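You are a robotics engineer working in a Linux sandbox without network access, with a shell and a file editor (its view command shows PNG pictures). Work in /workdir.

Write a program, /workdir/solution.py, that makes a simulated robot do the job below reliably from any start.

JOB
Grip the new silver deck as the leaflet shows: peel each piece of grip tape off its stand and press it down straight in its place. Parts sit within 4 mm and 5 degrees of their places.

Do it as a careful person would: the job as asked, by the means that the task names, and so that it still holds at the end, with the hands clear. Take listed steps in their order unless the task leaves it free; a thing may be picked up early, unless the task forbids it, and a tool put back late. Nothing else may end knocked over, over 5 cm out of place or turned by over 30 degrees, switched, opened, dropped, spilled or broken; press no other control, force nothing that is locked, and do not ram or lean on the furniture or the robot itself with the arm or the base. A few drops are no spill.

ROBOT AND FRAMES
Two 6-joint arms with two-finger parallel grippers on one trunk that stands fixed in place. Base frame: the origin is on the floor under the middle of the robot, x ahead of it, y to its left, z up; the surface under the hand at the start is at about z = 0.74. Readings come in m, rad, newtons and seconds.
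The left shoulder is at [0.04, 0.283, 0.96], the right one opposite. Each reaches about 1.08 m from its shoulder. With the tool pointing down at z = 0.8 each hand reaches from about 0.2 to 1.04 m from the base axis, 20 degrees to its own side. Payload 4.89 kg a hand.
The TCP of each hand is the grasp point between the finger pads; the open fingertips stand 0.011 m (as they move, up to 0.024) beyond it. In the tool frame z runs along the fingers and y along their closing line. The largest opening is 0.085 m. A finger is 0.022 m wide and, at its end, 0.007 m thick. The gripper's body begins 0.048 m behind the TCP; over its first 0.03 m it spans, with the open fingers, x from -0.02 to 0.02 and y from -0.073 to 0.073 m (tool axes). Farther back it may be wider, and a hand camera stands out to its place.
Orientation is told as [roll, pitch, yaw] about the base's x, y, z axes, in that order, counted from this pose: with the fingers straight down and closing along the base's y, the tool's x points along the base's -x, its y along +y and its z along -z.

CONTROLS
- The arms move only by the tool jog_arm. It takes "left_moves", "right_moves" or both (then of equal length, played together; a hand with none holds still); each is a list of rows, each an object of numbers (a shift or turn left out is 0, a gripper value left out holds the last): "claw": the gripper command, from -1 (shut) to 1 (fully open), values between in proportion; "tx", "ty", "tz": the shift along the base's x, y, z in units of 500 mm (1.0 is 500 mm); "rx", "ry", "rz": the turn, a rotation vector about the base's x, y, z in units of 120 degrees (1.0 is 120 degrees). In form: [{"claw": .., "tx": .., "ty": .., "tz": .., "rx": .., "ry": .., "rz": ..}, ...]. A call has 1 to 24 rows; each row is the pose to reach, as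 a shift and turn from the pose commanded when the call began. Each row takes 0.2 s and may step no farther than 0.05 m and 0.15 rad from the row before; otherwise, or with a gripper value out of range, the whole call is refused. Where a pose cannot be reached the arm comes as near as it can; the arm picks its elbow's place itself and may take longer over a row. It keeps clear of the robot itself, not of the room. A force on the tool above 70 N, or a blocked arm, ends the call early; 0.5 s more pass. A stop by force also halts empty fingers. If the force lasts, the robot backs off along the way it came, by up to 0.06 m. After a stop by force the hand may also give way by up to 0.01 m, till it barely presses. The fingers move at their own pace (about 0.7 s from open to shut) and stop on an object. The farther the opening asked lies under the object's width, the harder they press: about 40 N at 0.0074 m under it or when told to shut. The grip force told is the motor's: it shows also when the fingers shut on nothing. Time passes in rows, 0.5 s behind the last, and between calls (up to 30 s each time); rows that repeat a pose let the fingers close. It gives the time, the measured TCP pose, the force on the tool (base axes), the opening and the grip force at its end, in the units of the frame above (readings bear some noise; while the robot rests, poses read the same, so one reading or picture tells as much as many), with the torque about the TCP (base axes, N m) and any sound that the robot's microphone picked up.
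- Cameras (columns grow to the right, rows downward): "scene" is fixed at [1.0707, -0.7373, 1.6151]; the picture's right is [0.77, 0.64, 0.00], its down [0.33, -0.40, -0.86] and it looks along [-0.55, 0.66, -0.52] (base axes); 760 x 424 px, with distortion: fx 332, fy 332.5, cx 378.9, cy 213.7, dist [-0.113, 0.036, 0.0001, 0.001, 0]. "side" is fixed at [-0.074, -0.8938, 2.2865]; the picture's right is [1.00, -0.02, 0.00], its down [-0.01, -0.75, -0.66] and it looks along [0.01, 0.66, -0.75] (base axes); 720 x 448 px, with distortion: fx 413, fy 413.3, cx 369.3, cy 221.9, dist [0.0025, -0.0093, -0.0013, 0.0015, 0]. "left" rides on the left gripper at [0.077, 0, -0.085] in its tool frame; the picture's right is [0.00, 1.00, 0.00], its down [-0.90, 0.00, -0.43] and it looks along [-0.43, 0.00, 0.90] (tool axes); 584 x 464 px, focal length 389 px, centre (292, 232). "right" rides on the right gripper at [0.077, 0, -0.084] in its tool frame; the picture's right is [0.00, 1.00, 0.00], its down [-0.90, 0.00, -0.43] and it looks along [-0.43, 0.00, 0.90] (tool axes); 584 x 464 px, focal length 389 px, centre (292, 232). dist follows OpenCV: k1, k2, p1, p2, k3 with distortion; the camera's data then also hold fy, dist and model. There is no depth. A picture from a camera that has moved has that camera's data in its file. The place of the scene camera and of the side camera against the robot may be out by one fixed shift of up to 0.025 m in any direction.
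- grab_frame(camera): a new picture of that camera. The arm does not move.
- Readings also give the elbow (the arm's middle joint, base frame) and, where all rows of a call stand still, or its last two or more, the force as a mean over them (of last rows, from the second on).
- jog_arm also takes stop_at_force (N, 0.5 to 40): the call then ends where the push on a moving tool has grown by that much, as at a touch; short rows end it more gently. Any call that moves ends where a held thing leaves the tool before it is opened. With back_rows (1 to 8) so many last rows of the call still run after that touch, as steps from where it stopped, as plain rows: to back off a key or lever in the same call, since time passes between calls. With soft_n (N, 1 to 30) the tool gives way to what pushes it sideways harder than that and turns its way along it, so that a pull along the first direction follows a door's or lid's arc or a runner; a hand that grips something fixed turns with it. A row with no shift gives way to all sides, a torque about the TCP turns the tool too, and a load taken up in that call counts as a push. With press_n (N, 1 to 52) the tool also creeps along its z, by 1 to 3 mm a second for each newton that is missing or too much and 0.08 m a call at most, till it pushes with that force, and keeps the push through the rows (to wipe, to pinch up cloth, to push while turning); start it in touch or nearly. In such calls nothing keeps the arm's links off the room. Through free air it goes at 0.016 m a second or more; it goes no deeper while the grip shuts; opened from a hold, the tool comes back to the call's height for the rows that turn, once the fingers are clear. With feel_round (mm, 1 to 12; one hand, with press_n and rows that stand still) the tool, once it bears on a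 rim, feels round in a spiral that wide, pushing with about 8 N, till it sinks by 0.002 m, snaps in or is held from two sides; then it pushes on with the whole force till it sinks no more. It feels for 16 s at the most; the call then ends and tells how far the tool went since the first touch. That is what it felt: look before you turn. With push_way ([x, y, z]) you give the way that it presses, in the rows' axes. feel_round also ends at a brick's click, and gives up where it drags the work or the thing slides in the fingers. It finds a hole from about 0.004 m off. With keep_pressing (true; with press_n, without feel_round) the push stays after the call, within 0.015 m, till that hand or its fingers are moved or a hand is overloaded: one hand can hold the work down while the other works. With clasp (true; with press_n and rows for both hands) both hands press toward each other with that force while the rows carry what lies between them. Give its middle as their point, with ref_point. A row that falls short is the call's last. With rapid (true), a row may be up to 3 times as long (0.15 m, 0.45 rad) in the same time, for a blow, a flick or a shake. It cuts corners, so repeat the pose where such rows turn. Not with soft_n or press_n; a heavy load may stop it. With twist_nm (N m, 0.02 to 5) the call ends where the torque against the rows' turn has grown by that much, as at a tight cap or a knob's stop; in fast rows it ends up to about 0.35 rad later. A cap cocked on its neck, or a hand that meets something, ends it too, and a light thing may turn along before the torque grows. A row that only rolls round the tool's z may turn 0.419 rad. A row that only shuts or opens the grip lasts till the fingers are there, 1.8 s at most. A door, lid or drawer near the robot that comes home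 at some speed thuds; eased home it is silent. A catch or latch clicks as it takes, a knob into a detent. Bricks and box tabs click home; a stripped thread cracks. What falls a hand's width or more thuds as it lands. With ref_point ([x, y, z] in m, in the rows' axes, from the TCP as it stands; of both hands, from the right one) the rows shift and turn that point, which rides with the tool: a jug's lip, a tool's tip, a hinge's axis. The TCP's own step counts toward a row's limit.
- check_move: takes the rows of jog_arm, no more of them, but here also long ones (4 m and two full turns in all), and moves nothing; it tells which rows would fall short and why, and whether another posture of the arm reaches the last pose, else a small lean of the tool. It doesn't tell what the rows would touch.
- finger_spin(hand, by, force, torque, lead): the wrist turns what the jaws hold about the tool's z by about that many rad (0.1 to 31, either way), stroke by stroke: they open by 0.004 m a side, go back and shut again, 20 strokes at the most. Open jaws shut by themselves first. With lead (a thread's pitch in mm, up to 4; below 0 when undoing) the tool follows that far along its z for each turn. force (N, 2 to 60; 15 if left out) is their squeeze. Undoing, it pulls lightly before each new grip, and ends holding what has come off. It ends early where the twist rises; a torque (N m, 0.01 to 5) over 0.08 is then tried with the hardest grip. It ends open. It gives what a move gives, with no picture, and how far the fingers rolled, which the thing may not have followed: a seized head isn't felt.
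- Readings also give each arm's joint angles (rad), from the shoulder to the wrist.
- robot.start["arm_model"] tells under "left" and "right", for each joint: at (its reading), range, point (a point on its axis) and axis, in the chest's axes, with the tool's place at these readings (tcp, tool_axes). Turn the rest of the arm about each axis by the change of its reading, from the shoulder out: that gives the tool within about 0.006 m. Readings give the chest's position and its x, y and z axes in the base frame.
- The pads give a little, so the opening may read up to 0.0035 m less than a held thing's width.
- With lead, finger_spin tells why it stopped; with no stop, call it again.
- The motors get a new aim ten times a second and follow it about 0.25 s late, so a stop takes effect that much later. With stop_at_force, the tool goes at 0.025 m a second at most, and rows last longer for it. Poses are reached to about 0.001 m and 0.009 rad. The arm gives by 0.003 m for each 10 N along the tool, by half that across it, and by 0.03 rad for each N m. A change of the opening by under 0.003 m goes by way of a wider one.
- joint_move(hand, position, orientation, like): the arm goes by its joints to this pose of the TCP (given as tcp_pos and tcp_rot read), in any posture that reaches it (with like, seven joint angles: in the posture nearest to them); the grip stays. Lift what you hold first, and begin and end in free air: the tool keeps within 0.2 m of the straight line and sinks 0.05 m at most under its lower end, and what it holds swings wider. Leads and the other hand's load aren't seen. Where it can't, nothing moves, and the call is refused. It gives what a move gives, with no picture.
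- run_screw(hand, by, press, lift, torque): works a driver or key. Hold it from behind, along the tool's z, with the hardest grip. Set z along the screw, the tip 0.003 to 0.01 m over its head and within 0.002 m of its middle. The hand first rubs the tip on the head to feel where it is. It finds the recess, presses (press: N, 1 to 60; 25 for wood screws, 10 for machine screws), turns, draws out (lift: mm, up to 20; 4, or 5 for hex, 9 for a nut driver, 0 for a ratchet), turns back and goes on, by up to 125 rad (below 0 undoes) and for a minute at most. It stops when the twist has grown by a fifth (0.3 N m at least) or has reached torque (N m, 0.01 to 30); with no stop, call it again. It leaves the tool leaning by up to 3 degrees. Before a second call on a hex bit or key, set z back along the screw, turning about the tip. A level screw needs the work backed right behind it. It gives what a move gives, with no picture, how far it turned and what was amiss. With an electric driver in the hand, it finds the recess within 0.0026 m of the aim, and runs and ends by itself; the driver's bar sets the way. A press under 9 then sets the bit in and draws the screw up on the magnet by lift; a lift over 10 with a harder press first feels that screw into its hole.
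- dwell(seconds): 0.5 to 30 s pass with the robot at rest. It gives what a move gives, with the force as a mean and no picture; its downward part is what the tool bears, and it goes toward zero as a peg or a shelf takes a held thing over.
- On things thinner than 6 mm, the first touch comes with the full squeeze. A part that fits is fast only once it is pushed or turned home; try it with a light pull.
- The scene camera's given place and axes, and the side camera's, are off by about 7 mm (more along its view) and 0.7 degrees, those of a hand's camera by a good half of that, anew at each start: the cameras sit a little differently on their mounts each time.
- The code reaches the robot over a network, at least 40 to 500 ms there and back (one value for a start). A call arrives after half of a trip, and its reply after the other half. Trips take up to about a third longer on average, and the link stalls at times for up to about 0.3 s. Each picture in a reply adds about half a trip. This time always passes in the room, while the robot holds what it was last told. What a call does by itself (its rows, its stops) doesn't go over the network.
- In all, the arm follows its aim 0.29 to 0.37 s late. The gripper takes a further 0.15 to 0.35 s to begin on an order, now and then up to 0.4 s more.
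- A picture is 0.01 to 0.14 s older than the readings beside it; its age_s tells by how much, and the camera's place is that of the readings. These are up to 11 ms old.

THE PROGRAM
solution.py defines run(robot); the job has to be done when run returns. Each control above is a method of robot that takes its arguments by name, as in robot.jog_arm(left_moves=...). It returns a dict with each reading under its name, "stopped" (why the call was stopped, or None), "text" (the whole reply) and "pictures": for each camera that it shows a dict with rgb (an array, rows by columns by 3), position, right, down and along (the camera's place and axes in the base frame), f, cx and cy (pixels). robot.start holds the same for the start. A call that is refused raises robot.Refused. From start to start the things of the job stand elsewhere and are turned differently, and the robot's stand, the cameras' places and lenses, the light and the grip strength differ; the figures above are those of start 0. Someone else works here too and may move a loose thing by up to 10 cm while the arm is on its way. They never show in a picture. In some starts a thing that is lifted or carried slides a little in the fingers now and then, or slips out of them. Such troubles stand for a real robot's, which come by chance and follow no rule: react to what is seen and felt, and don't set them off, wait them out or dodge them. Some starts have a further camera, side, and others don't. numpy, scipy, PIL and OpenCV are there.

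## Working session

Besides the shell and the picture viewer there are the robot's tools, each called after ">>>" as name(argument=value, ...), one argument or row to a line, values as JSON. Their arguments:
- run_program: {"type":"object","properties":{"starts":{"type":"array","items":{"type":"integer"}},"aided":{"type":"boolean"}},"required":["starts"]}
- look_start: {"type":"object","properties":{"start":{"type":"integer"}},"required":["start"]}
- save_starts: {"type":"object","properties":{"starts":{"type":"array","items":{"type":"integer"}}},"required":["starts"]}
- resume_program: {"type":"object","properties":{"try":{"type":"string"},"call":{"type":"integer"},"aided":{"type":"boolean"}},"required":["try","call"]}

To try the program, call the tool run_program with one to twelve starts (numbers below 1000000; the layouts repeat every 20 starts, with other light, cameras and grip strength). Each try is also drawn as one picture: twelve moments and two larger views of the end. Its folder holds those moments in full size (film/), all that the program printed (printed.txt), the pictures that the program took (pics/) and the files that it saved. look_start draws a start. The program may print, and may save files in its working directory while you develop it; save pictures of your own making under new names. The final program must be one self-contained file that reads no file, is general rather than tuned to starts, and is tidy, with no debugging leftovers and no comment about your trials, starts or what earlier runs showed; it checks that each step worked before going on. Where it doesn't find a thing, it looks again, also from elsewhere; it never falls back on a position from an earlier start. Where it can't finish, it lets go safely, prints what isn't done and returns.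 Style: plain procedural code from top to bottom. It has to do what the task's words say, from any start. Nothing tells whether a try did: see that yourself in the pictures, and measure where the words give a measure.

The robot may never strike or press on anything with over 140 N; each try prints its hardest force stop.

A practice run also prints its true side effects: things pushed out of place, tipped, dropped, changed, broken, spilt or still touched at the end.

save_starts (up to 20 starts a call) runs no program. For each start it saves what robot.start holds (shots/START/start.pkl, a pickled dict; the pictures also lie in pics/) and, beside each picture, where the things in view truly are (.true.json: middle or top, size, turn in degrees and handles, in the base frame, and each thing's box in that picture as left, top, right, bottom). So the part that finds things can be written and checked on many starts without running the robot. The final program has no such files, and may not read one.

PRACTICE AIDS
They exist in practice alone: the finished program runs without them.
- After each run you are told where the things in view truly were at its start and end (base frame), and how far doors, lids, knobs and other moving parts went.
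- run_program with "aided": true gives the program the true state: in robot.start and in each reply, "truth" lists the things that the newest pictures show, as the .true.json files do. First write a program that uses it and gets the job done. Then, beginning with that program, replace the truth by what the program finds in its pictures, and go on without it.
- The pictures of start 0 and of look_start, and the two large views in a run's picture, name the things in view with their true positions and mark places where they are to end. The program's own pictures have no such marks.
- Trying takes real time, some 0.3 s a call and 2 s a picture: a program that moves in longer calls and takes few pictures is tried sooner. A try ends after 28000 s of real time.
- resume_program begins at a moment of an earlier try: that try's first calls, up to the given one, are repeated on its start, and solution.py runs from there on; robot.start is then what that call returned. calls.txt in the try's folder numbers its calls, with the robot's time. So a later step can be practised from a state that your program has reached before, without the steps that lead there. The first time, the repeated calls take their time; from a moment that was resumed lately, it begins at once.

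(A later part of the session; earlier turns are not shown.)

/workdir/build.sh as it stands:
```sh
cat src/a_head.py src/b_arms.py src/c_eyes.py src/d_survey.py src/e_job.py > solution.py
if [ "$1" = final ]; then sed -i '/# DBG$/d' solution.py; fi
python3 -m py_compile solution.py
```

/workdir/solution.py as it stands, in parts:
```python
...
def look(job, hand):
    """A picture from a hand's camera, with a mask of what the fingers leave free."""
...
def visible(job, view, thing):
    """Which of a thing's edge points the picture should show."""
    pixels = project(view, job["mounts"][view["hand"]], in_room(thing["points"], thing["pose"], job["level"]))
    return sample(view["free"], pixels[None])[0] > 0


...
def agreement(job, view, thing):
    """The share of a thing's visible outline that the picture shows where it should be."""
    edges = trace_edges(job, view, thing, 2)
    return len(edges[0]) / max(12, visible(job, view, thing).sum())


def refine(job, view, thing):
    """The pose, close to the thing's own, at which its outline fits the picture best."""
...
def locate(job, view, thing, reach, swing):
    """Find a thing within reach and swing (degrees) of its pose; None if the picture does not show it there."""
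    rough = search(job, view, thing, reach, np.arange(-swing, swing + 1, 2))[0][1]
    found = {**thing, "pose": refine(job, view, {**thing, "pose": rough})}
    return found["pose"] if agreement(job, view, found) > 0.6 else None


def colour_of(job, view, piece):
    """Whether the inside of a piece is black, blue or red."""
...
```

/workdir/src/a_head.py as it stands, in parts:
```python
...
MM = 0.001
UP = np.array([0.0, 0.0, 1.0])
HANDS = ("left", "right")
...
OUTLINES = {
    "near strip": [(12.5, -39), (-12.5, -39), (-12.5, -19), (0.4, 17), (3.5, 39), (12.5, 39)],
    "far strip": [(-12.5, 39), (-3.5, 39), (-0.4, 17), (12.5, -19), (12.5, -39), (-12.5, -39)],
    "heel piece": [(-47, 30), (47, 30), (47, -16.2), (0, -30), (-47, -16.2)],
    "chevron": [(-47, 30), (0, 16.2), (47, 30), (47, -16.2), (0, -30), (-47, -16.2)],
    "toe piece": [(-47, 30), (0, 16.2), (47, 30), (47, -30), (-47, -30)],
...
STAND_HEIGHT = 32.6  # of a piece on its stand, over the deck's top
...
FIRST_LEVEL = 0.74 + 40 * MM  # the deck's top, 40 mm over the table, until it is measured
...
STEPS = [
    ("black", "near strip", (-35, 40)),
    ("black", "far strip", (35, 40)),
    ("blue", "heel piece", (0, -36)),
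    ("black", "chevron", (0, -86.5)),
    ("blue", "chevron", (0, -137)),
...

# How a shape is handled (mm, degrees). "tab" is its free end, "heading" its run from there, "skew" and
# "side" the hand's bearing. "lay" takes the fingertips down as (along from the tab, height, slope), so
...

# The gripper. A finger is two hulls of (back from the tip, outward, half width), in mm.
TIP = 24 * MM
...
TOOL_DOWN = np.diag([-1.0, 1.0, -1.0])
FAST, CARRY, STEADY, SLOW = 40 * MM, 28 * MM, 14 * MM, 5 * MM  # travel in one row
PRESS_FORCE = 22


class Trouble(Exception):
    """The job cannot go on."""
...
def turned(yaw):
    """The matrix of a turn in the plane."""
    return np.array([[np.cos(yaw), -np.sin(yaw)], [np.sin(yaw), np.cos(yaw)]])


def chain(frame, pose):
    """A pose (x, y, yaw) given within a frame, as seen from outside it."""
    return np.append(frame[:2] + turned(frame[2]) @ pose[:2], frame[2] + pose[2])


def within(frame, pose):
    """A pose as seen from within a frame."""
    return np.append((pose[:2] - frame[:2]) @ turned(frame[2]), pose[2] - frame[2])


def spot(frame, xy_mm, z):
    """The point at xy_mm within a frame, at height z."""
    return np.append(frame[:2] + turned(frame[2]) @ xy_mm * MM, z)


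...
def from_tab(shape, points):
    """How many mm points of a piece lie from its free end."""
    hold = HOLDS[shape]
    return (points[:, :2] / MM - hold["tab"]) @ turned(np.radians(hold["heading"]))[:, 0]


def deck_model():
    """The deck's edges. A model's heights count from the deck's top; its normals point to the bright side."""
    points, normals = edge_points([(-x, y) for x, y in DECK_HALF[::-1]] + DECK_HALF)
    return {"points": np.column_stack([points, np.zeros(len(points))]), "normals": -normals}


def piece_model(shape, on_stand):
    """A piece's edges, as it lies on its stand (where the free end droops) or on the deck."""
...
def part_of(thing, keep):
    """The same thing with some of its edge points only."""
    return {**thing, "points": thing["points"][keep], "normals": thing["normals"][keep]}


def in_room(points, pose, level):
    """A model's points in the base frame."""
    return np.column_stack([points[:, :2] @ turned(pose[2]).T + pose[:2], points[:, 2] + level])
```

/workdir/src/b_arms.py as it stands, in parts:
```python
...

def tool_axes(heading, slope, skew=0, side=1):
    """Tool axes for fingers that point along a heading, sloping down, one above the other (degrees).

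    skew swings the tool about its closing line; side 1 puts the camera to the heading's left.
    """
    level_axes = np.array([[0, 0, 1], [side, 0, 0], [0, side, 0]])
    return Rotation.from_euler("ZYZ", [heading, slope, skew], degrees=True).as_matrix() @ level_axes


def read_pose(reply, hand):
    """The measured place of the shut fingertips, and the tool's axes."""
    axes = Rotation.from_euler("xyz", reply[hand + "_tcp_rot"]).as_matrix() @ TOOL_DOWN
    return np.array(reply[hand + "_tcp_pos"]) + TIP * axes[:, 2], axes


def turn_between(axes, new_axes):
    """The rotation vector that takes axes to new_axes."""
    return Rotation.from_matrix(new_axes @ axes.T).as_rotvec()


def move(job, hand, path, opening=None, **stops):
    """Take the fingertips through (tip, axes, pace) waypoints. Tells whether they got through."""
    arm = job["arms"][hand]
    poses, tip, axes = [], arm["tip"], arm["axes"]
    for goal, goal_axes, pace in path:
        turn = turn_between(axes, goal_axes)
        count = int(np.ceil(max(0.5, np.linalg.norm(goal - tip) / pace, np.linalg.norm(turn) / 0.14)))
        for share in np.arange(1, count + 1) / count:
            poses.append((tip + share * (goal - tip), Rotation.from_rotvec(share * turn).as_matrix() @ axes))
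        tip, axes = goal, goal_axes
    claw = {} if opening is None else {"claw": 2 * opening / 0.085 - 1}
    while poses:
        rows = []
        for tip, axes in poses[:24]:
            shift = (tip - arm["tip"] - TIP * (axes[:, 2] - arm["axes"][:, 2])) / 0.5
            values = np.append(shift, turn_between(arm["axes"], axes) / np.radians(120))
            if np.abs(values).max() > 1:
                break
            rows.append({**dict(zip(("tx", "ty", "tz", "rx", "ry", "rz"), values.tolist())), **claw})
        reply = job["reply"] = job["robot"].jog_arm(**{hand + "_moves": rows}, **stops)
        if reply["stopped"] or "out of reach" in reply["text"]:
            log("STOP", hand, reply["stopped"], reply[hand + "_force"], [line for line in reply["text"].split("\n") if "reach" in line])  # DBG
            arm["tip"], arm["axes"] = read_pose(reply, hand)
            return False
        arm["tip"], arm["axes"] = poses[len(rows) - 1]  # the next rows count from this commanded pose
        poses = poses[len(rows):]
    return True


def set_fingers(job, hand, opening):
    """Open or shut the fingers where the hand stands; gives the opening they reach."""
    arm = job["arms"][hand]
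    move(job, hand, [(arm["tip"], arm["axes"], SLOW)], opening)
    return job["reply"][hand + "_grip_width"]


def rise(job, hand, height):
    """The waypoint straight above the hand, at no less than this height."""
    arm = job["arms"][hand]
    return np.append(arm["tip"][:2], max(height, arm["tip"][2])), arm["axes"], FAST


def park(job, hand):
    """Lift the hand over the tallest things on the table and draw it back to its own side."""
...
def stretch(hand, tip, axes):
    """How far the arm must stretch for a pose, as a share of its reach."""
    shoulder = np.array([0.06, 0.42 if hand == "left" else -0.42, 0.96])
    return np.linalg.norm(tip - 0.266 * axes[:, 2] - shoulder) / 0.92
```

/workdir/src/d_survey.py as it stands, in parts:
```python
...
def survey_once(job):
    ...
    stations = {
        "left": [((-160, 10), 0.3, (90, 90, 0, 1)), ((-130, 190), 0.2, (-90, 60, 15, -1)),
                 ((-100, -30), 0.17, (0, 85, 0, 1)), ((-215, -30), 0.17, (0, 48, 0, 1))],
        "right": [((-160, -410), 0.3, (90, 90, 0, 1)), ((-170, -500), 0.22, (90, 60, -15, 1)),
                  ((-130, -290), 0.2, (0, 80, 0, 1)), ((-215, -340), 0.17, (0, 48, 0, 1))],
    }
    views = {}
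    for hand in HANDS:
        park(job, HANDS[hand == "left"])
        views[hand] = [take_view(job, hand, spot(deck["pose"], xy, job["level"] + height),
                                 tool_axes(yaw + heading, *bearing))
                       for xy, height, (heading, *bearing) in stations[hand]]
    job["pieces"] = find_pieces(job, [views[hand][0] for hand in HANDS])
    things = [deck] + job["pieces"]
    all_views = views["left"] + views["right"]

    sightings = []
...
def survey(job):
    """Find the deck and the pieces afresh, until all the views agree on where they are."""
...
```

```bash
cd /workdir && python3 - <<'EOF'
p='src/a_head.py'; s=open(p).read()
a=s.index("# How a shape is handled"); b=s.index("# The gripper. A finger")
s=s[:a]+'''# How a shape is handled (mm, degrees). "tab" is its free end, "heading" its run from there and "bite" the
# width of tape between the fingers. "bearings" are the hand's possible (skew, side), and "pitch" is the spacing
# of the presses across the piece. "lay" takes the fingertips down as (along from the tab, height, slope): the
# far end lands first and stays put, and the steep finish lets the glued tab peel off the finger without a tug.
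FINISH = [(15.8, 12, 57), (15.6, 10, 65), (15.6, 9, 70), (15.6, 8.5, 75), (15.6, 8, 80)]
STRIP_HOLD = {
    "length": 78, "heading": -90, "bite": 9, "pitch": 14, "bearings": [(25, -1), (15, -1), (35, -1)],
    "lay": [(47.4, 68, 45), (44.3, 56.5, 45), (34.4, 49.5, 45), (25.8, 39.6, 47), (20.9, 29.7, 50),
            (18.1, 19.8, 54)] + FINISH,
}
WIDE_HOLD = {
    "tab": (-47, 2), "length": 94, "heading": 0, "bite": 22, "pitch": 24,
    "bearings": [(0, 1), (-15, -1), (15, 1), (-25, -1), (25, 1), (-35, -1)],
    "lay": [(63, 86, 45), (59, 73, 45), (50, 69.7, 45), (39.6, 61.5, 45), (29.8, 49.2, 47), (23.7, 36.9, 50),
            (19.5, 24.6, 53)] + FINISH,
}
HOLDS = {
    "near strip": {**STRIP_HOLD, "tab": (8, 39)},
    "far strip": {**STRIP_HOLD, "tab": (-8, 39)},
    "heel piece": WIDE_HOLD,
    "chevron": WIDE_HOLD,
    "toe piece": {**WIDE_HOLD, "bearings": [(0, 1)]},  # the head tube leaves no room for a skewed hand
}

'''+s[b:]
s=s.replace("FAST, CARRY, STEADY, SLOW = 40 * MM, 28 * MM, 14 * MM, 5 * MM  # travel in one row\nPRESS_FORCE = 22\n","FAST, CARRY, STEADY, SLOW, FINE = np.array([40, 28, 14, 5, 3]) * MM  # travel in one row\nPRESS_FORCE = 24\n")
open(p,'w').write(s)

p='src/b_arms.py'; s=open(p).read()
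a=s.index("def move("); b=s.index("def set_fingers")
s=s[:a]+'''def row_to(arm, tip, axes):
    """The row that takes an arm from its commanded pose to this one."""
    shift = (tip - arm["tip"] - TIP * (axes[:, 2] - arm["axes"][:, 2])) / 0.5
    turn = turn_between(arm["axes"], axes) / np.radians(120)
    return dict(zip(("tx", "ty", "tz", "rx", "ry", "rz"), np.append(shift, turn).tolist()))


def in_reach(job, hand, path):
    """Whether the arm could follow these waypoints."""
    rows = [row_to(job["arms"][hand], tip, axes) for tip, axes, _ in path]
    return "fall short" not in job["robot"].check_move(**{hand + "_moves": rows})["text"]


def move(job, hand, path, opening=None, **stops):
    """Take the fingertips through (tip, axes, pace) waypoints. Tells whether they got through."""
    arm = job["arms"][hand]
    poses, tip, axes = [], arm["tip"], arm["axes"]
    for goal, goal_axes, pace in path:
        turn = turn_between(axes, goal_axes)
        count = int(np.ceil(max(0.5, np.linalg.norm(goal - tip) / pace, np.linalg.norm(turn) / 0.14)))
        for share in np.arange(1, count + 1) / count:
            poses.append((tip + share * (goal - tip), Rotation.from_rotvec(share * turn).as_matrix() @ axes))
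        tip, axes = goal, goal_axes
    claw = {} if opening is None else {"claw": 2 * opening / 0.085 - 1}
    while poses:
        rows = []
        for pose in poses[:24]:
            row = row_to(arm, *pose)
            if max(map(abs, row.values())) > 1:
                break
            rows.append({**row, **claw})
        reply = job["reply"] = job["robot"].jog_arm(**{hand + "_moves": rows}, **stops)
        if reply["stopped"] or "out of reach" in reply["text"]:
            log("STOP", hand, reply["stopped"], reply[hand + "_force"], [line for line in reply["text"].split("\\n") if "reach" in line])  # DBG
            arm["tip"], arm["axes"] = read_pose(reply, hand)
            return False
        arm["tip"], arm["axes"] = poses[len(rows) - 1]
        poses = poses[len(rows):]
    return True


'''+s[b:]
open(p,'w').write(s)
EOF
cat > src/e_job.py <<'EOF'

# ---------------------------------------------------------------- handling a piece

def waypoint(job, grip, pose, along, height, slope, pace):
    """A waypoint over a piece at this pose: mm along it from its tab, mm over the deck's top, degrees of slope."""
    hold = HOLDS[grip["piece"]["shape"]]
    heading = np.degrees(pose[2]) + hold["heading"]
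    xy = hold["tab"] + along * turned(np.radians(hold["heading"]))[:, 0]
    lead = hold["bite"] / 2 * abs(np.sin(np.radians(grip["skew"]))) * MM  # of a skewed finger's front corner
    tip = spot(pose, xy, job["level"] + height * MM) - lead * tool_axes(heading, slope)[:, 2]
    return tip, tool_axes(heading, slope, grip["skew"], grip["side"]), pace


def pick_path(job, grip):
    """The waypoints over a piece's stand, behind its tab and round its tab, and then those that peel it off."""
    def at(along, height, slope, pace):
        return waypoint(job, grip, grip["piece"]["pose"], along, STAND_HEIGHT + height, slope, pace)

    tip, axes, _ = at(12, 2.5, 25, SLOW)
    return [at(-30, 100, 40, FAST), (tip - 0.026 * axes[:, 2], axes, STEADY), (tip, axes, SLOW),
            at(14, 14, 35, SLOW), at(19, 32, 45, SLOW), at(27, 55, 50, SLOW), at(35, 110, 50, STEADY)]


def carry_path(job, grip, place):
    """The waypoints that take a hanging piece along the row of stands and then over its place."""
    deck_pose = job["deck"]["pose"]
    in_row = chain(deck_pose, np.array([within(deck_pose, grip["piece"]["pose"])[0], place[1], 0]))
    along, _, slope = HOLDS[grip["piece"]["shape"]]["lay"][0]
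    return [waypoint(job, grip, in_row, 35, STAND_HEIGHT + 110, 50, CARRY),
            waypoint(job, grip, chain(deck_pose, place), along, 125, slope, CARRY)]


def lay_path(job, grip, pose, height=0):
    """The waypoints that roll a hanging piece down at this pose."""
    return [waypoint(job, grip, pose, along, height + over, slope, FINE if over < 25 else SLOW)
            for along, over, slope in HOLDS[grip["piece"]["shape"]]["lay"]]


def error_of(goal, pose):
    """How many mm and degrees a pose is off."""
    error = within(goal, pose)
    return np.linalg.norm(error[:2]) / MM, abs(np.degrees(error[2]))


def choose_grip(job, piece, place):
    """The easiest hand and bearing that reach all the way from the piece's stand to its place."""
    options = []
    for hand in HANDS:
        for skew, side in HOLDS[piece["shape"]]["bearings"]:
            grip = {"piece": piece, "hand": hand, "skew": skew, "side": side}
            path = (pick_path(job, grip) + carry_path(job, grip, place)
                    + lay_path(job, grip, chain(job["deck"]["pose"], place)))
            odd = abs(skew - HOLDS[piece["shape"]]["bearings"][0][0])
            options.append((max(stretch(hand, tip, axes) for tip, axes, _ in path) + 0.004 * odd, grip, path))
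    for _, grip, path in sorted(options, key=lambda option: option[0]):
        hand = grip["hand"]
        park(job, other_hand(hand))
        if np.linalg.norm(turn_between(job["arms"][hand]["axes"], path[0][1])) > 2:
            park(job, hand)  # unwinds the wrist
        if in_reach(job, hand, [rise(job, hand, job["level"] + 0.08)] + path):
            log("  grip", piece["colour"], piece["shape"], hand, grip["skew"], round(_, 3))  # DBG
            return grip
    raise Trouble(f"the {piece['colour']} {piece['shape']} is out of reach")


def peel(job, grip):
    """Pinch a piece's free end and peel it off its stand. Tells whether it came off."""
    hand, piece = grip["hand"], grip["piece"]
    above = pick_path(job, grip)[0]
    if not move(job, hand, [rise(job, hand, job["level"] + 0.08), above, above], opening=0.03):
        return False
    view = look(job, hand)
    pose = locate(job, view, piece, 12 * MM, 4)
    log("  pick", None if pose is None else within(piece["pose"], pose) * U, job["reply"]["clock"])  # DBG
    if pose is None or colour_of(job, view, {**piece, "pose": pose}) != piece["colour"]:
        return False
    if max(error_of(piece["pose"], pose)) > 3:
        piece["pose"] = pose

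    above, behind, pinch, *lift = pick_path(job, grip)
    if move(job, hand, [behind]) and move(job, hand, [pinch], stop_at_force=8) and set_fingers(job, hand, 0) < 3 * MM:
        log("  shut", job["reply"][hand + "_grip_width"], job["reply"][hand + "_force"])  # DBG
        move(job, hand, lift + lift[-1:])
        log("  peeled", job["reply"][hand + "_grip_width"], job["reply"][hand + "_force"])  # DBG
        return locate(job, look(job, hand), piece, 12 * MM, 8) is None
    move(job, hand, [behind, above], opening=0.03)
    return False


def carry(job, grip, place):
    """Carry a piece over its place; if the deck has been moved meanwhile, find it anew."""
    hand, deck = grip["hand"], job["deck"]
    path = carry_path(job, grip, place)
    for _ in range(3):
        move(job, hand, path + path[-1:])
        view = look(job, hand)
        seen = {**deck, "pose": refine(job, view, deck)}
        shift, turn = error_of(chain(deck["pose"], place), chain(seen["pose"], place))
        log("  hover", within(chain(deck["pose"], place), chain(seen["pose"], place)) * U, round(agreement(job, view, seen), 2), job["reply"][hand + "_grip_width"])  # DBG
        if agreement(job, view, seen) > 0.5 and shift < 3 and turn < 1:
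            return
        before = deck["pose"]
        survey(job)
        grip["piece"]["pose"] = chain(deck["pose"], within(before, grip["piece"]["pose"]))
        path = carry_path(job, grip, place)
        for either in HANDS:
            park(job, either)
    raise Trouble("the deck is not where it was found")


def lay(job, grip, goal):
    """Roll the piece down and measure it; lift it and lay it anew until it is in place."""
    hand, shape = grip["hand"], grip["piece"]["shape"]
    model = {**piece_model(shape, on_stand=False), "pose": goal}
    flat = part_of(model, from_tab(shape, model["points"]) > 36)
    aim = goal
    for attempt in range(6):
        path = lay_path(job, grip, aim)
        move(job, hand, [(*path[0][:2], STEADY)] + [path[0]] * 2 + path[1:])
        view = look(job, hand)
        pose = locate(job, view, flat, 16 * MM, 14)
        log("  lay", None if pose is None else within(goal, pose) * U, job["reply"][hand + "_grip_width"], job["reply"][hand + "_force"])  # DBG
        if pose is not None: log("  end", within(goal, refine(job, view, {**part_of(model, from_tab(shape, model["points"]) > HOLDS[shape]["length"] - 12), "pose": pose})) * U, "deck", within(goal, chain(refine(job, view, job["deck"]), within(job["deck"]["pose"], goal))) * U, visible(job, view, flat).mean().round(2), round(agreement(job, view, {**flat, "pose": pose}), 2), (read_pose(job["reply"], hand)[0] - path[-1][0]) * 1000)  # DBG
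        if pose is not None:
            shift, turn = error_of(goal, pose)
            if shift < 1.5 + 0.3 * attempt and turn < 2 + 0.3 * attempt:
                return
            aim = chain(goal, within(goal, aim) - 0.8 * within(goal, pose))
        move(job, hand, path[-2::-1])
    raise Trouble(f"the {grip['piece']['colour']} {shape} could not be laid in its place")


def let_go(job, hand):
    """Open the fingers in two stages, so that the tab peels off the rear one and springs flat, and rise."""
    arm = job["arms"][hand]
    set_fingers(job, hand, 0.01)
    move(job, hand, [(arm["tip"] + 2 * MM * UP, arm["axes"], FINE)] * 4, opening=0.04)
    move(job, hand, [(arm["tip"] + np.array([-0.01, 0, 0.06]), arm["axes"], STEADY)] * 2)


def press_spots(shape):
    """Spots (mm) that cover a piece, in rows from its far end to its tab."""
    hold = HOLDS[shape]
    frame = turned(np.radians(hold["heading"]))
    outline = (np.array(OUTLINES[shape]) @ frame).astype(np.float32)
    half = hold["length"] / 2 - 6
    spots = []
    for row, along in enumerate(np.linspace(half, -half, int(np.ceil(half / 6)) + 1)):
        inside = [across for across in range(-30, 31) if cv2.pointPolygonTest(outline, (along, across), False) >= 0]
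        count = int(np.ceil((inside[-1] - inside[0]) / hold["pitch"]))
        middles = np.linspace(inside[0], inside[-1], 2 * count + 1)[1::2]
        spots += [frame @ [along, across] for across in middles[::(-1) ** row]]
    return spots


def press(job, grip, pose):
    """Press a laid piece down all over with the shut fingertips. Tells whether each round of presses bore on it."""
    hand = grip["hand"]
    spots = [spot(pose, xy, job["level"] + MM) for xy in press_spots(grip["piece"]["shape"])]
    for slope in (90, 80, 70, 62, 55):
        axes = tool_axes(np.degrees(job["deck"]["pose"][2]), slope, 0, grip["side"])
        if max(stretch(hand, point, axes) for point in spots) < 0.96:
            break
    if slope < 90:  # a leaning hand touches with the edge of its lower finger
        spots = [point + 7 * MM * grip["side"] * axes[:, 1] for point in spots]
    hover = 6 * MM * UP
    move(job, hand, [(spots[0] + 0.04 * UP, axes, FAST), (spots[0] + hover, axes, STEADY)], opening=0.0)

    # The arm gives like a spring, so the depth aimed at under the tape sets the force.
    depth, last, firm = 9 * MM, spots[0], True
    for batch in [spots[:1]] + [spots[k:k + 4] for k in range(0, len(spots), 4)]:
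        for _ in range(4):
            path = []
            for point in batch:
                down = (point - depth * UP, axes, (depth + 6.1 * MM) / 2)
                path += [(last + hover, axes, FAST), (point + hover, axes, FAST), down, down, down]
                last = point
            move(job, hand, path)
            force = job["reply"][hand + "_force"][2]
            log("  press", slope, round(depth * 1000, 1), job["reply"][hand + "_force"])  # DBG
            depth = float(np.clip(depth + (PRESS_FORCE - force) * 0.4 * MM, 4 * MM, 20 * MM))
            if force > 0.7 * PRESS_FORCE:
                break
        else:
            firm = False
    move(job, hand, [(last + hover, axes, STEADY)] + [(last + 0.08 * UP, axes, FAST)] * 2)
    return firm


def fetch(job, colour, shape, place):
    """Get such a piece off its stand, looking afresh when that fails. Gives the grip that holds it."""
    for _ in range(4):
        goal = chain(job["deck"]["pose"], place)
        fitting = [piece for piece in job["pieces"] if (piece["colour"], piece["shape"]) == (colour, shape)]
        if fitting:
            piece = min(fitting, key=lambda piece: np.linalg.norm((piece["pose"] - goal)[:2]))
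            grip = choose_grip(job, piece, place)
            if peel(job, grip):
                job["pieces"] = [other for other in job["pieces"] if other is not piece]
                return grip
        survey(job)
    raise Trouble(f"the {colour} {shape} could not be taken from its stand")


def do_step(job, colour, shape, place_mm):
    """One step of the leaflet. Gives how many mm and degrees the piece lies from its place."""
    deck, place = job["deck"], np.append(place_mm, 0) * MM
    grip = fetch(job, colour, shape, place)
    hand = grip["hand"]
    carry(job, grip, place)
    goal = chain(deck["pose"], place)
    lay(job, grip, goal)
    let_go(job, hand)
    laid = {**piece_model(shape, on_stand=False), "pose": goal}
    pose = locate(job, look(job, hand), laid, 20 * MM, 14)
    log("  released", None if pose is None else within(goal, pose) * U)  # DBG
    if pose is None:
        raise Trouble(f"the {colour} {shape} is not in its place")
    if not press(job, grip, pose):
        raise Trouble(f"the {colour} {shape} could not be pressed down")
    pose = locate(job, look(job, hand), {**laid, "pose": pose}, 6 * MM, 2)
    log("  pressed", None if pose is None else within(goal, pose) * U, job["reply"]["clock"])  # DBG
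    if pose is None:
        raise Trouble(f"the {colour} {shape} is not in its place")
    on_deck = within(deck["pose"], pose)
    deck["points"] = np.vstack([deck["points"], in_room(laid["points"], on_deck, 0)])
    deck["normals"] = np.vstack([deck["normals"], laid["normals"] @ turned(on_deck[2]).T])
    return error_of(goal, pose)


U = np.array([1000, 1000, 57.3])  # DBG
def log(*a):  # DBG
    with open("log.txt", "a") as f: print(*a, file=f)  # DBG
np.set_printoptions(precision=2, suppress=True, linewidth=200)  # DBG
def run(robot):
    job = {
        "robot": robot,
        "reply": robot.start,
        "arms": {hand: dict(zip(("tip", "axes"), read_pose(robot.start, hand))) for hand in HANDS},
        "mounts": {hand: np.zeros(6) for hand in HANDS},
        "level": FIRST_LEVEL,
        "deck": deck_model(),
        "pieces": [],
    }
    steps = list(STEPS)
    try:
        survey(job)
        while steps:
            do_step(job, *steps[0])
            steps.pop(0)
        print("All nine pieces are pressed down in their places.")
    except (Trouble, robot.Refused) as trouble:
        print(f"Stopped: {trouble}. Not done:", ", ".join(f"{colour} {shape}" for colour, shape, _ in steps))
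    for hand in HANDS:
        park(job, hand)
EOF
python3 - <<'EOF'
p='/workdir/src/b_arms.py'; s=open(p).read()
s=s.replace('def tool_axes(','def other_hand(hand):\n    """The name of the other hand."""\n    return "right" if hand == "left" else "left"\n\n\ndef tool_axes(',1)
open(p,'w').write(s)
p='/workdir/src/d_survey.py'; s=open(p).read()
s=s.replace('HANDS[hand == "left"]','other_hand(hand)')
open(p,'w').write(s)
EOF
bash build.sh && python3 - <<'EOF'
import sys; sys.path.insert(0,'/workdir')
import solution as S, numpy as np
# dry run of the geometry: lengths of paths and strains
for dx,dy in ((0,-.1),(0,0),(.2,0),(.15,.1)):
    job={'level':.78,'deck':{'pose':np.array([.751+dx,.192+dy,0])}}
    for (c,sh,pl),Y in zip(S.STEPS,(174,79,-304,-22,-492,-210,-586,-398,-116)):
        piece={'shape':sh,'pose':S.chain(job['deck']['pose'],np.array([-.18,Y/1000,0]))}; place=np.append(pl,0)/1000
        o=[]
        for hand in S.HANDS:
            for skew,side in S.HOLDS[sh]['bearings']:
                g=dict(piece=piece,hand=hand,skew=skew,side=side)
                path=S.pick_path(job,g)+S.carry_path(job,g,place)+S.lay_path(job,g,S.chain(job['deck']['pose'],place))
                o.append((round(float(max(S.stretch(hand,t,a) for t,a,_ in path)+.004*abs(skew-S.HOLDS[sh]['bearings'][0][0])),2),hand[0],skew))
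        print(dx,dy,c,sh,len(path),sorted(o)[:7])
EOF
```

```text
0 -0.1 black near strip 20 [(0.65, 'l', 25), (0.65, 'l', 35), (0.74, 'l', 15), (1.12, 'r', 25), (1.13, 'r', 35), (1.2, 'r', 15)]
0 -0.1 black far strip 20 [(0.7, 'l', 35), (0.71, 'l', 25), (0.79, 'l', 15), (1.03, 'r', 25), (1.03, 'r', 35), (1.11, 'r', 15)]
0 -0.1 blue heel piece 21 [(0.79, 'l', 0), (0.81, 'l', -15), (0.83, 'l', -25), (0.85, 'l', -35), (0.85, 'r', 0), (0.87, 'r', 15), (0.88, 'r', 25)]
0 -0.1 black chevron 21 [(0.81, 'l', 0), (0.82, 'r', 0), (0.83, 'l', -15), (0.84, 'r', 15), (0.85, 'l', -25), (0.86, 'r', 25), (0.87, 'l', -35)]
0 -0.1 blue chevron 21 [(0.79, 'r', 0), (0.81, 'r', 15), (0.83, 'r', 25), (0.89, 'r', -15), (0.96, 'r', -25), (0.97, 'l', -35), (0.97, 'l', -25)]
0 -0.1 red chevron 21 [(0.76, 'r', 0), (0.79, 'r', 15), (0.81, 'r', 25), (0.86, 'r', -15), (0.88, 'l', 0), (0.89, 'l', -15), (0.9, 'l', -25)]
0 -0.1 blue chevron 21 [(0.74, 'r', 0), (0.77, 'r', 15), (0.8, 'r', 25), (0.83, 'r', -15), (0.9, 'r', -25), (0.96, 'r', -35), (1.06, 'l', -35)]
0 -0.1 black chevron 21 [(0.72, 'r', 0), (0.76, 'r', 15), (0.79, 'r', 25), (0.81, 'r', -15), (0.87, 'r', -25), (0.93, 'r', -35), (0.95, 'l', 0)]
0 -0.1 blue toe piece 21 [(0.7, 'r', 0), (0.99, 'l', 0)]
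0 0 black near strip 20 [(0.61, 'l', 35), (0.62, 'l', 25), (0.71, 'l', 15), (1.22, 'r', 25), (1.23, 'r', 35), (1.3, 'r', 15)]
0 0 black far strip 20 [(0.67, 'l', 35), (0.68, 'l', 25), (0.76, 'l', 15), (1.12, 'r', 25), (1.12, 'r', 35), (1.2, 'r', 15)]
0 0 blue heel piece 21 [(0.73, 'l', 0), (0.77, 'l', -15), (0.79, 'l', -25), (0.82, 'l', 15), (0.83, 'l', -35), (0.91, 'l', 25), (0.92, 'r', 0)]
0 0 black chevron 21 [(0.75, 'l', 0), (0.78, 'l', -15), (0.81, 'l', -25), (0.84, 'l', -35), (0.85, 'l', 15), (0.88, 'r', 0), (0.9, 'r', 15)]
0 0 blue chevron 21 [(0.85, 'r', 0), (0.87, 'l', -25), (0.87, 'l', -15), (0.87, 'r', 15), (0.88, 'l', -35), (0.88, 'l', 0), (0.88, 'r', 25)]
0 0 red chevron 21 [(0.81, 'l', 0), (0.82, 'r', 0), (0.83, 'l', -15), (0.84, 'r', 15), (0.85, 'l', -25), (0.86, 'r', 25), (0.87, 'l', -35)]
0 0 blue chevron 21 [(0.79, 'r', 0), (0.81, 'r', 15), (0.83, 'r', 25), (0.89, 'r', -15), (0.96, 'l', -25), (0.96, 'l', -15), (0.96, 'r', -25)]
0 0 black chevron 21 [(0.76, 'r', 0), (0.79, 'r', 15), (0.81, 'r', 25), (0.86, 'r', -15), (0.88, 'l', 0), (0.89, 'l', -15), (0.9, 'l', -25)]
0 0 blue toe piece 21 [(0.74, 'r', 0), (0.91, 'l', 0)]
0.2 0 black near strip 20 [(0.83, 'l', 25), (0.83, 'l', 35), (0.92, 'l', 15), (1.32, 'r', 25), (1.32, 'r', 35), (1.4, 'r', 15)]
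0.2 0 black far strip 20 [(0.88, 'l', 35), (0.89, 'l', 25), (0.98, 'l', 15), (1.26, 'r', 25), (1.26, 'r', 35), (1.34, 'r', 15)]
0.2 0 blue heel piece 21 [(0.93, 'l', 0), (0.97, 'l', -15), (1.01, 'l', -25), (1.02, 'l', 15), (1.04, 'l', -35), (1.08, 'l', 25), (1.09, 'r', 0)]
0.2 0 black chevron 21 [(0.95, 'l', 0), (0.99, 'l', -15), (1.02, 'l', -25), (1.04, 'l', 15), (1.05, 'l', -35), (1.06, 'r', 0), (1.08, 'r', 15)]
0.2 0 blue chevron 21 [(0.99, 'l', 0), (1.01, 'l', -15), (1.03, 'l', -25), (1.03, 'r', 0), (1.05, 'r', 15), (1.06, 'l', -35), (1.08, 'r', 25)]
0.2 0 red chevron 21 [(1.0, 'l', 0), (1.0, 'r', 0), (1.03, 'l', -15), (1.03, 'r', 15), (1.05, 'l', -25), (1.05, 'r', 25), (1.08, 'l', -35)]
0.2 0 blue chevron 21 [(0.98, 'r', 0), (1.01, 'r', 15), (1.04, 'r', 25), (1.07, 'l', -15), (1.07, 'l', 0), (1.07, 'r', -15), (1.08, 'l', -25)]
0.2 0 black chevron 21 [(0.96, 'r', 0), (0.99, 'r', 15), (1.02, 'r', 25), (1.05, 'l', 0), (1.05, 'r', -15), (1.07, 'l', -15), (1.09, 'l', -25)]
0.2 0 blue toe piece 21 [(0.94, 'r', 0), (1.08, 'l', 0)]
0.15 0.1 black near strip 20 [(0.77, 'l', 35), (0.78, 'l', 25), (0.87, 'l', 15), (1.39, 'r', 25), (1.39, 'r', 35), (1.47, 'r', 15)]
0.15 0.1 black far strip 20 [(0.83, 'l', 35), (0.84, 'l', 25), (0.92, 'l', 15), (1.3, 'r', 25), (1.3, 'r', 35), (1.38, 'r', 15)]
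0.15 0.1 blue heel piece 21 [(0.85, 'l', 0), (0.9, 'l', -15), (0.93, 'l', 15), (0.94, 'l', -25), (0.98, 'l', -35), (0.99, 'l', 25), (1.11, 'r', 0)]
0.15 0.1 black chevron 21 [(0.87, 'l', 0), (0.91, 'l', -15), (0.94, 'l', -25), (0.95, 'l', 15), (0.98, 'l', -35), (1.01, 'l', 25), (1.08, 'r', 0)]
0.15 0.1 blue chevron 21 [(0.88, 'l', 0), (0.92, 'l', -15), (0.95, 'l', -25), (0.99, 'l', -35), (0.99, 'l', 15), (1.04, 'r', 0), (1.06, 'r', 15)]
0.15 0.1 red chevron 21 [(0.9, 'l', 0), (0.94, 'l', -15), (0.97, 'l', -25), (0.99, 'l', 15), (1.0, 'l', -35), (1.01, 'r', 0), (1.03, 'r', 15)]
0.15 0.1 blue chevron 21 [(0.95, 'l', 0), (0.96, 'l', -15), (0.98, 'l', -25), (0.98, 'r', 0), (1.01, 'l', -35), (1.01, 'r', 15), (1.03, 'r', 25)]
0.15 0.1 black chevron 21 [(0.95, 'l', 0), (0.95, 'r', 0), (0.98, 'l', -15), (0.98, 'r', 15), (1.0, 'l', -25), (1.0, 'r', 25), (1.03, 'l', -35)]
0.15 0.1 blue toe piece 21 [(0.93, 'r', 0), (0.98, 'l', 0)]
```

```bash
cd /workdir && cat build.sh && cat src/a_head.py && cat src/b_arms.py
```

```text
cat src/a_head.py src/b_arms.py src/c_eyes.py src/d_survey.py src/e_job.py > solution.py
if [ "$1" = final ]; then sed -i '/# DBG$/d' solution.py; fi
python3 -m py_compile solution.py
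"""Lay the nine pieces of grip tape on the scooter deck, in the leaflet's order.

The hand cameras find the deck and the pieces by their outlines. Each piece is
pinched by the end that overhangs its stand, peeled off, laid far end first,
measured, laid anew if it is off, let go and pressed down all over.
"""
import cv2
import numpy as np
from scipy.optimize import least_squares
from scipy.spatial.transform import Rotation

MM = 0.001
UP = np.array([0.0, 0.0, 1.0])
HANDS = ("left", "right")

# The kit, in mm. x runs across the deck and y toward its rear; the deck's own
# origin is the middle of the edge between its two prongs.
DECK_HALF = [(19, 0), (19, 90), (29, 90), (33, 84), (36, 61), (50.8, 25), (50.8, -412), (40, -453)]
OUTLINES = {
    "near strip": [(12.5, -39), (-12.5, -39), (-12.5, -19), (0.4, 17), (3.5, 39), (12.5, 39)],
    "far strip": [(-12.5, 39), (-3.5, 39), (-0.4, 17), (12.5, -19), (12.5, -39), (-12.5, -39)],
    "heel piece": [(-47, 30), (47, 30), (47, -16.2), (0, -30), (-47, -16.2)],
    "chevron": [(-47, 30), (0, 16.2), (47, 30), (47, -16.2), (0, -30), (-47, -16.2)],
    "toe piece": [(-47, 30), (0, 16.2), (47, 30), (47, -30), (-47, -30)],
}
STAND_HEIGHT = 32.6  # of a piece on its stand, over the deck's top
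OVERHANG = 33.5  # of its free end
FIRST_LEVEL = 0.74 + 40 * MM  # the deck's top, 40 mm over the table, until it is measured

# The leaflet's steps: colour, shape and the place of the piece's middle on the deck.
STEPS = [
    ("black", "near strip", (-35, 40)),
    ("black", "far strip", (35, 40)),
    ("blue", "heel piece", (0, -36)),
    ("black", "chevron", (0, -86.5)),
    ("blue", "chevron", (0, -137)),
    ("red", "chevron", (0, -187.5)),
    ("blue", "chevron", (0, -238)),
    ("black", "chevron", (0, -288.5)),
    ("blue", "toe piece", (0, -339)),
]

# How a shape is handled (mm, degrees). "tab" is its free end, "heading" its run from there and "bite" the
# width of tape between the fingers. "bearings" are the hand's possible (skew, side), and "pitch" is the spacing
# of the presses across the piece. "lay" takes the fingertips down as (along from the tab, height, slope): the
# far end lands first and stays put, and the steep finish lets the glued tab peel off the finger without a tug.
FINISH = [(15.8, 12, 57), (15.6, 10, 65), (15.6, 9, 70), (15.6, 8.5, 75), (15.6, 8, 80)]
STRIP_HOLD = {
    "length": 78, "heading": -90, "bite": 9, "pitch": 14, "bearings": [(25, -1), (15, -1), (35, -1)],
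    "lay": [(47.4, 68, 45), (44.3, 56.5, 45), (34.4, 49.5, 45), (25.8, 39.6, 47), (20.9, 29.7, 50),
            (18.1, 19.8, 54)] + FINISH,
}
WIDE_HOLD = {
    "tab": (-47, 2), "length": 94, "heading": 0, "bite": 22, "pitch": 24,
    "bearings": [(0, 1), (-15, -1), (15, 1), (-25, -1), (25, 1), (-35, -1)],
    "lay": [(63, 86, 45), (59, 73, 45), (50, 69.7, 45), (39.6, 61.5, 45), (29.8, 49.2, 47), (23.7, 36.9, 50),
            (19.5, 24.6, 53)] + FINISH,
}
HOLDS = {
    "near strip": {**STRIP_HOLD, "tab": (8, 39)},
    "far strip": {**STRIP_HOLD, "tab": (-8, 39)},
    "heel piece": WIDE_HOLD,
    "chevron": WIDE_HOLD,
    "toe piece": {**WIDE_HOLD, "bearings": [(0, 1)]},  # the head tube leaves no room for a skewed hand
}

# The gripper. A finger is two hulls of (back from the tip, outward, half width), in mm.
TIP = 24 * MM
FINGER_HULLS = [
    [(0, 0, 11), (0, 7.5, 11), (37, 0, 11), (37, 12, 11)],
    [(36, -1, 14), (36, 14, 14), (43, 28, 14), (87, 55, 20), (87, -42, 20)],
]
TOOL_DOWN = np.diag([-1.0, 1.0, -1.0])
FAST, CARRY, STEADY, SLOW, FINE = np.array([40, 28, 14, 5, 3]) * MM  # travel in one row
PRESS_FORCE = 24


class Trouble(Exception):
    """The job cannot go on."""


# ---------------------------------------------------------------- plane geometry

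def turned(yaw):
    """The matrix of a turn in the plane."""
    return np.array([[np.cos(yaw), -np.sin(yaw)], [np.sin(yaw), np.cos(yaw)]])


def chain(frame, pose):
    """A pose (x, y, yaw) given within a frame, as seen from outside it."""
    return np.append(frame[:2] + turned(frame[2]) @ pose[:2], frame[2] + pose[2])


def within(frame, pose):
    """A pose as seen from within a frame."""
    return np.append((pose[:2] - frame[:2]) @ turned(frame[2]), pose[2] - frame[2])


def spot(frame, xy_mm, z):
    """The point at xy_mm within a frame, at height z."""
    return np.append(frame[:2] + turned(frame[2]) @ xy_mm * MM, z)


def edge_points(corners_mm):
    """Points every 3 mm along a clockwise line of corners, and their outward normals."""
    corners = np.array(corners_mm) * MM
    points, normals = [], []
    for a, b in zip(corners, corners[1:]):
        length = np.linalg.norm(b - a)
        count = max(2, int(length / (3 * MM)))
        points += [a + (b - a) * k / (count + 1) for k in range(1, count + 1)]
        normals += [np.array([a[1] - b[1], b[0] - a[0]]) / length] * count
    return np.array(points), np.array(normals)


def from_tab(shape, points):
    """How many mm points of a piece lie from its free end."""
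    hold = HOLDS[shape]
    return (points[:, :2] / MM - hold["tab"]) @ turned(np.radians(hold["heading"]))[:, 0]


def deck_model():
    """The deck's edges. A model's heights count from the deck's top; its normals point to the bright side."""
    points, normals = edge_points([(-x, y) for x, y in DECK_HALF[::-1]] + DECK_HALF)
    return {"points": np.column_stack([points, np.zeros(len(points))]), "normals": -normals}


def piece_model(shape, on_stand):
    """A piece's edges, as it lies on its stand (where the free end droops) or on the deck."""
    points, normals = edge_points(OUTLINES[shape] + OUTLINES[shape][:1])
    heights = np.full(len(points), 0.8 * MM)
    if on_stand:
        overhang = np.clip(1 - from_tab(shape, points) / OVERHANG, 0, 1)
        heights = (STAND_HEIGHT - 0.4 - 2 * overhang ** 1.5) * MM
    return {"shape": shape, "points": np.column_stack([points, heights]), "normals": normals}


def part_of(thing, keep):
    """The same thing with some of its edge points only."""
    return {**thing, "points": thing["points"][keep], "normals": thing["normals"][keep]}


def in_room(points, pose, level):
    """A model's points in the base frame."""
    return np.column_stack([points[:, :2] @ turned(pose[2]).T + pose[:2], points[:, 2] + level])


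# ---------------------------------------------------------------- moving the arms

def other_hand(hand):
    """The name of the other hand."""
    return "right" if hand == "left" else "left"


def tool_axes(heading, slope, skew=0, side=1):
    """Tool axes for fingers that point along a heading, sloping down, one above the other (degrees).

    skew swings the tool about its closing line; side 1 puts the camera to the heading's left.
    """
    level_axes = np.array([[0, 0, 1], [side, 0, 0], [0, side, 0]])
    return Rotation.from_euler("ZYZ", [heading, slope, skew], degrees=True).as_matrix() @ level_axes


def read_pose(reply, hand):
    """The measured place of the shut fingertips, and the tool's axes."""
    axes = Rotation.from_euler("xyz", reply[hand + "_tcp_rot"]).as_matrix() @ TOOL_DOWN
    return np.array(reply[hand + "_tcp_pos"]) + TIP * axes[:, 2], axes


def turn_between(axes, new_axes):
    """The rotation vector that takes axes to new_axes."""
    return Rotation.from_matrix(new_axes @ axes.T).as_rotvec()


def row_to(arm, tip, axes):
    """The row that takes an arm from its commanded pose to this one."""
    shift = (tip - arm["tip"] - TIP * (axes[:, 2] - arm["axes"][:, 2])) / 0.5
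    turn = turn_between(arm["axes"], axes) / np.radians(120)
    return dict(zip(("tx", "ty", "tz", "rx", "ry", "rz"), np.append(shift, turn).tolist()))


def in_reach(job, hand, path):
    """Whether the arm could follow these waypoints."""
    rows = [row_to(job["arms"][hand], tip, axes) for tip, axes, _ in path]
    return "fall short" not in job["robot"].check_move(**{hand + "_moves": rows})["text"]


def move(job, hand, path, opening=None, **stops):
    """Take the fingertips through (tip, axes, pace) waypoints. Tells whether they got through."""
    arm = job["arms"][hand]
    poses, tip, axes = [], arm["tip"], arm["axes"]
    for goal, goal_axes, pace in path:
        turn = turn_between(axes, goal_axes)
        count = int(np.ceil(max(0.5, np.linalg.norm(goal - tip) / pace, np.linalg.norm(turn) / 0.14)))
        for share in np.arange(1, count + 1) / count:
            poses.append((tip + share * (goal - tip), Rotation.from_rotvec(share * turn).as_matrix() @ axes))
        tip, axes = goal, goal_axes
    claw = {} if opening is None else {"claw": 2 * opening / 0.085 - 1}
    while poses:
        rows = []
        for pose in poses[:24]:
            row = row_to(arm, *pose)
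            if max(map(abs, row.values())) > 1:
                break
            rows.append({**row, **claw})
        reply = job["reply"] = job["robot"].jog_arm(**{hand + "_moves": rows}, **stops)
        if reply["stopped"] or "out of reach" in reply["text"]:
            log("STOP", hand, reply["stopped"], reply[hand + "_force"], [line for line in reply["text"].split("\n") if "reach" in line])  # DBG
            arm["tip"], arm["axes"] = read_pose(reply, hand)
            return False
        arm["tip"], arm["axes"] = poses[len(rows) - 1]
        poses = poses[len(rows):]
    return True


def set_fingers(job, hand, opening):
    """Open or shut the fingers where the hand stands; gives the opening they reach."""
    arm = job["arms"][hand]
    move(job, hand, [(arm["tip"], arm["axes"], SLOW)], opening)
    return job["reply"][hand + "_grip_width"]


def rise(job, hand, height):
    """The waypoint straight above the hand, at no less than this height."""
    arm = job["arms"][hand]
    return np.append(arm["tip"][:2], max(height, arm["tip"][2])), arm["axes"], FAST


def park(job, hand):
    """Lift the hand over the tallest things on the table and draw it back to its own side."""
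    arm = job["arms"][hand]
    rest = np.array([0.5, 0.5 if hand == "left" else -0.5, job["level"] + 0.28])
    if np.linalg.norm(arm["tip"] - rest) > 0.02:
        drawn_back = np.array([min(arm["tip"][0], 0.65), arm["tip"][1], rest[2]])
        move(job, hand, [rise(job, hand, job["level"] + 0.14), (drawn_back, arm["axes"], FAST),
                         (rest, TOOL_DOWN, FAST)])


def stretch(hand, tip, axes):
    """How far the arm must stretch for a pose, as a share of its reach."""
    shoulder = np.array([0.06, 0.42 if hand == "left" else -0.42, 0.96])
    return np.linalg.norm(tip - 0.266 * axes[:, 2] - shoulder) / 0.92
```

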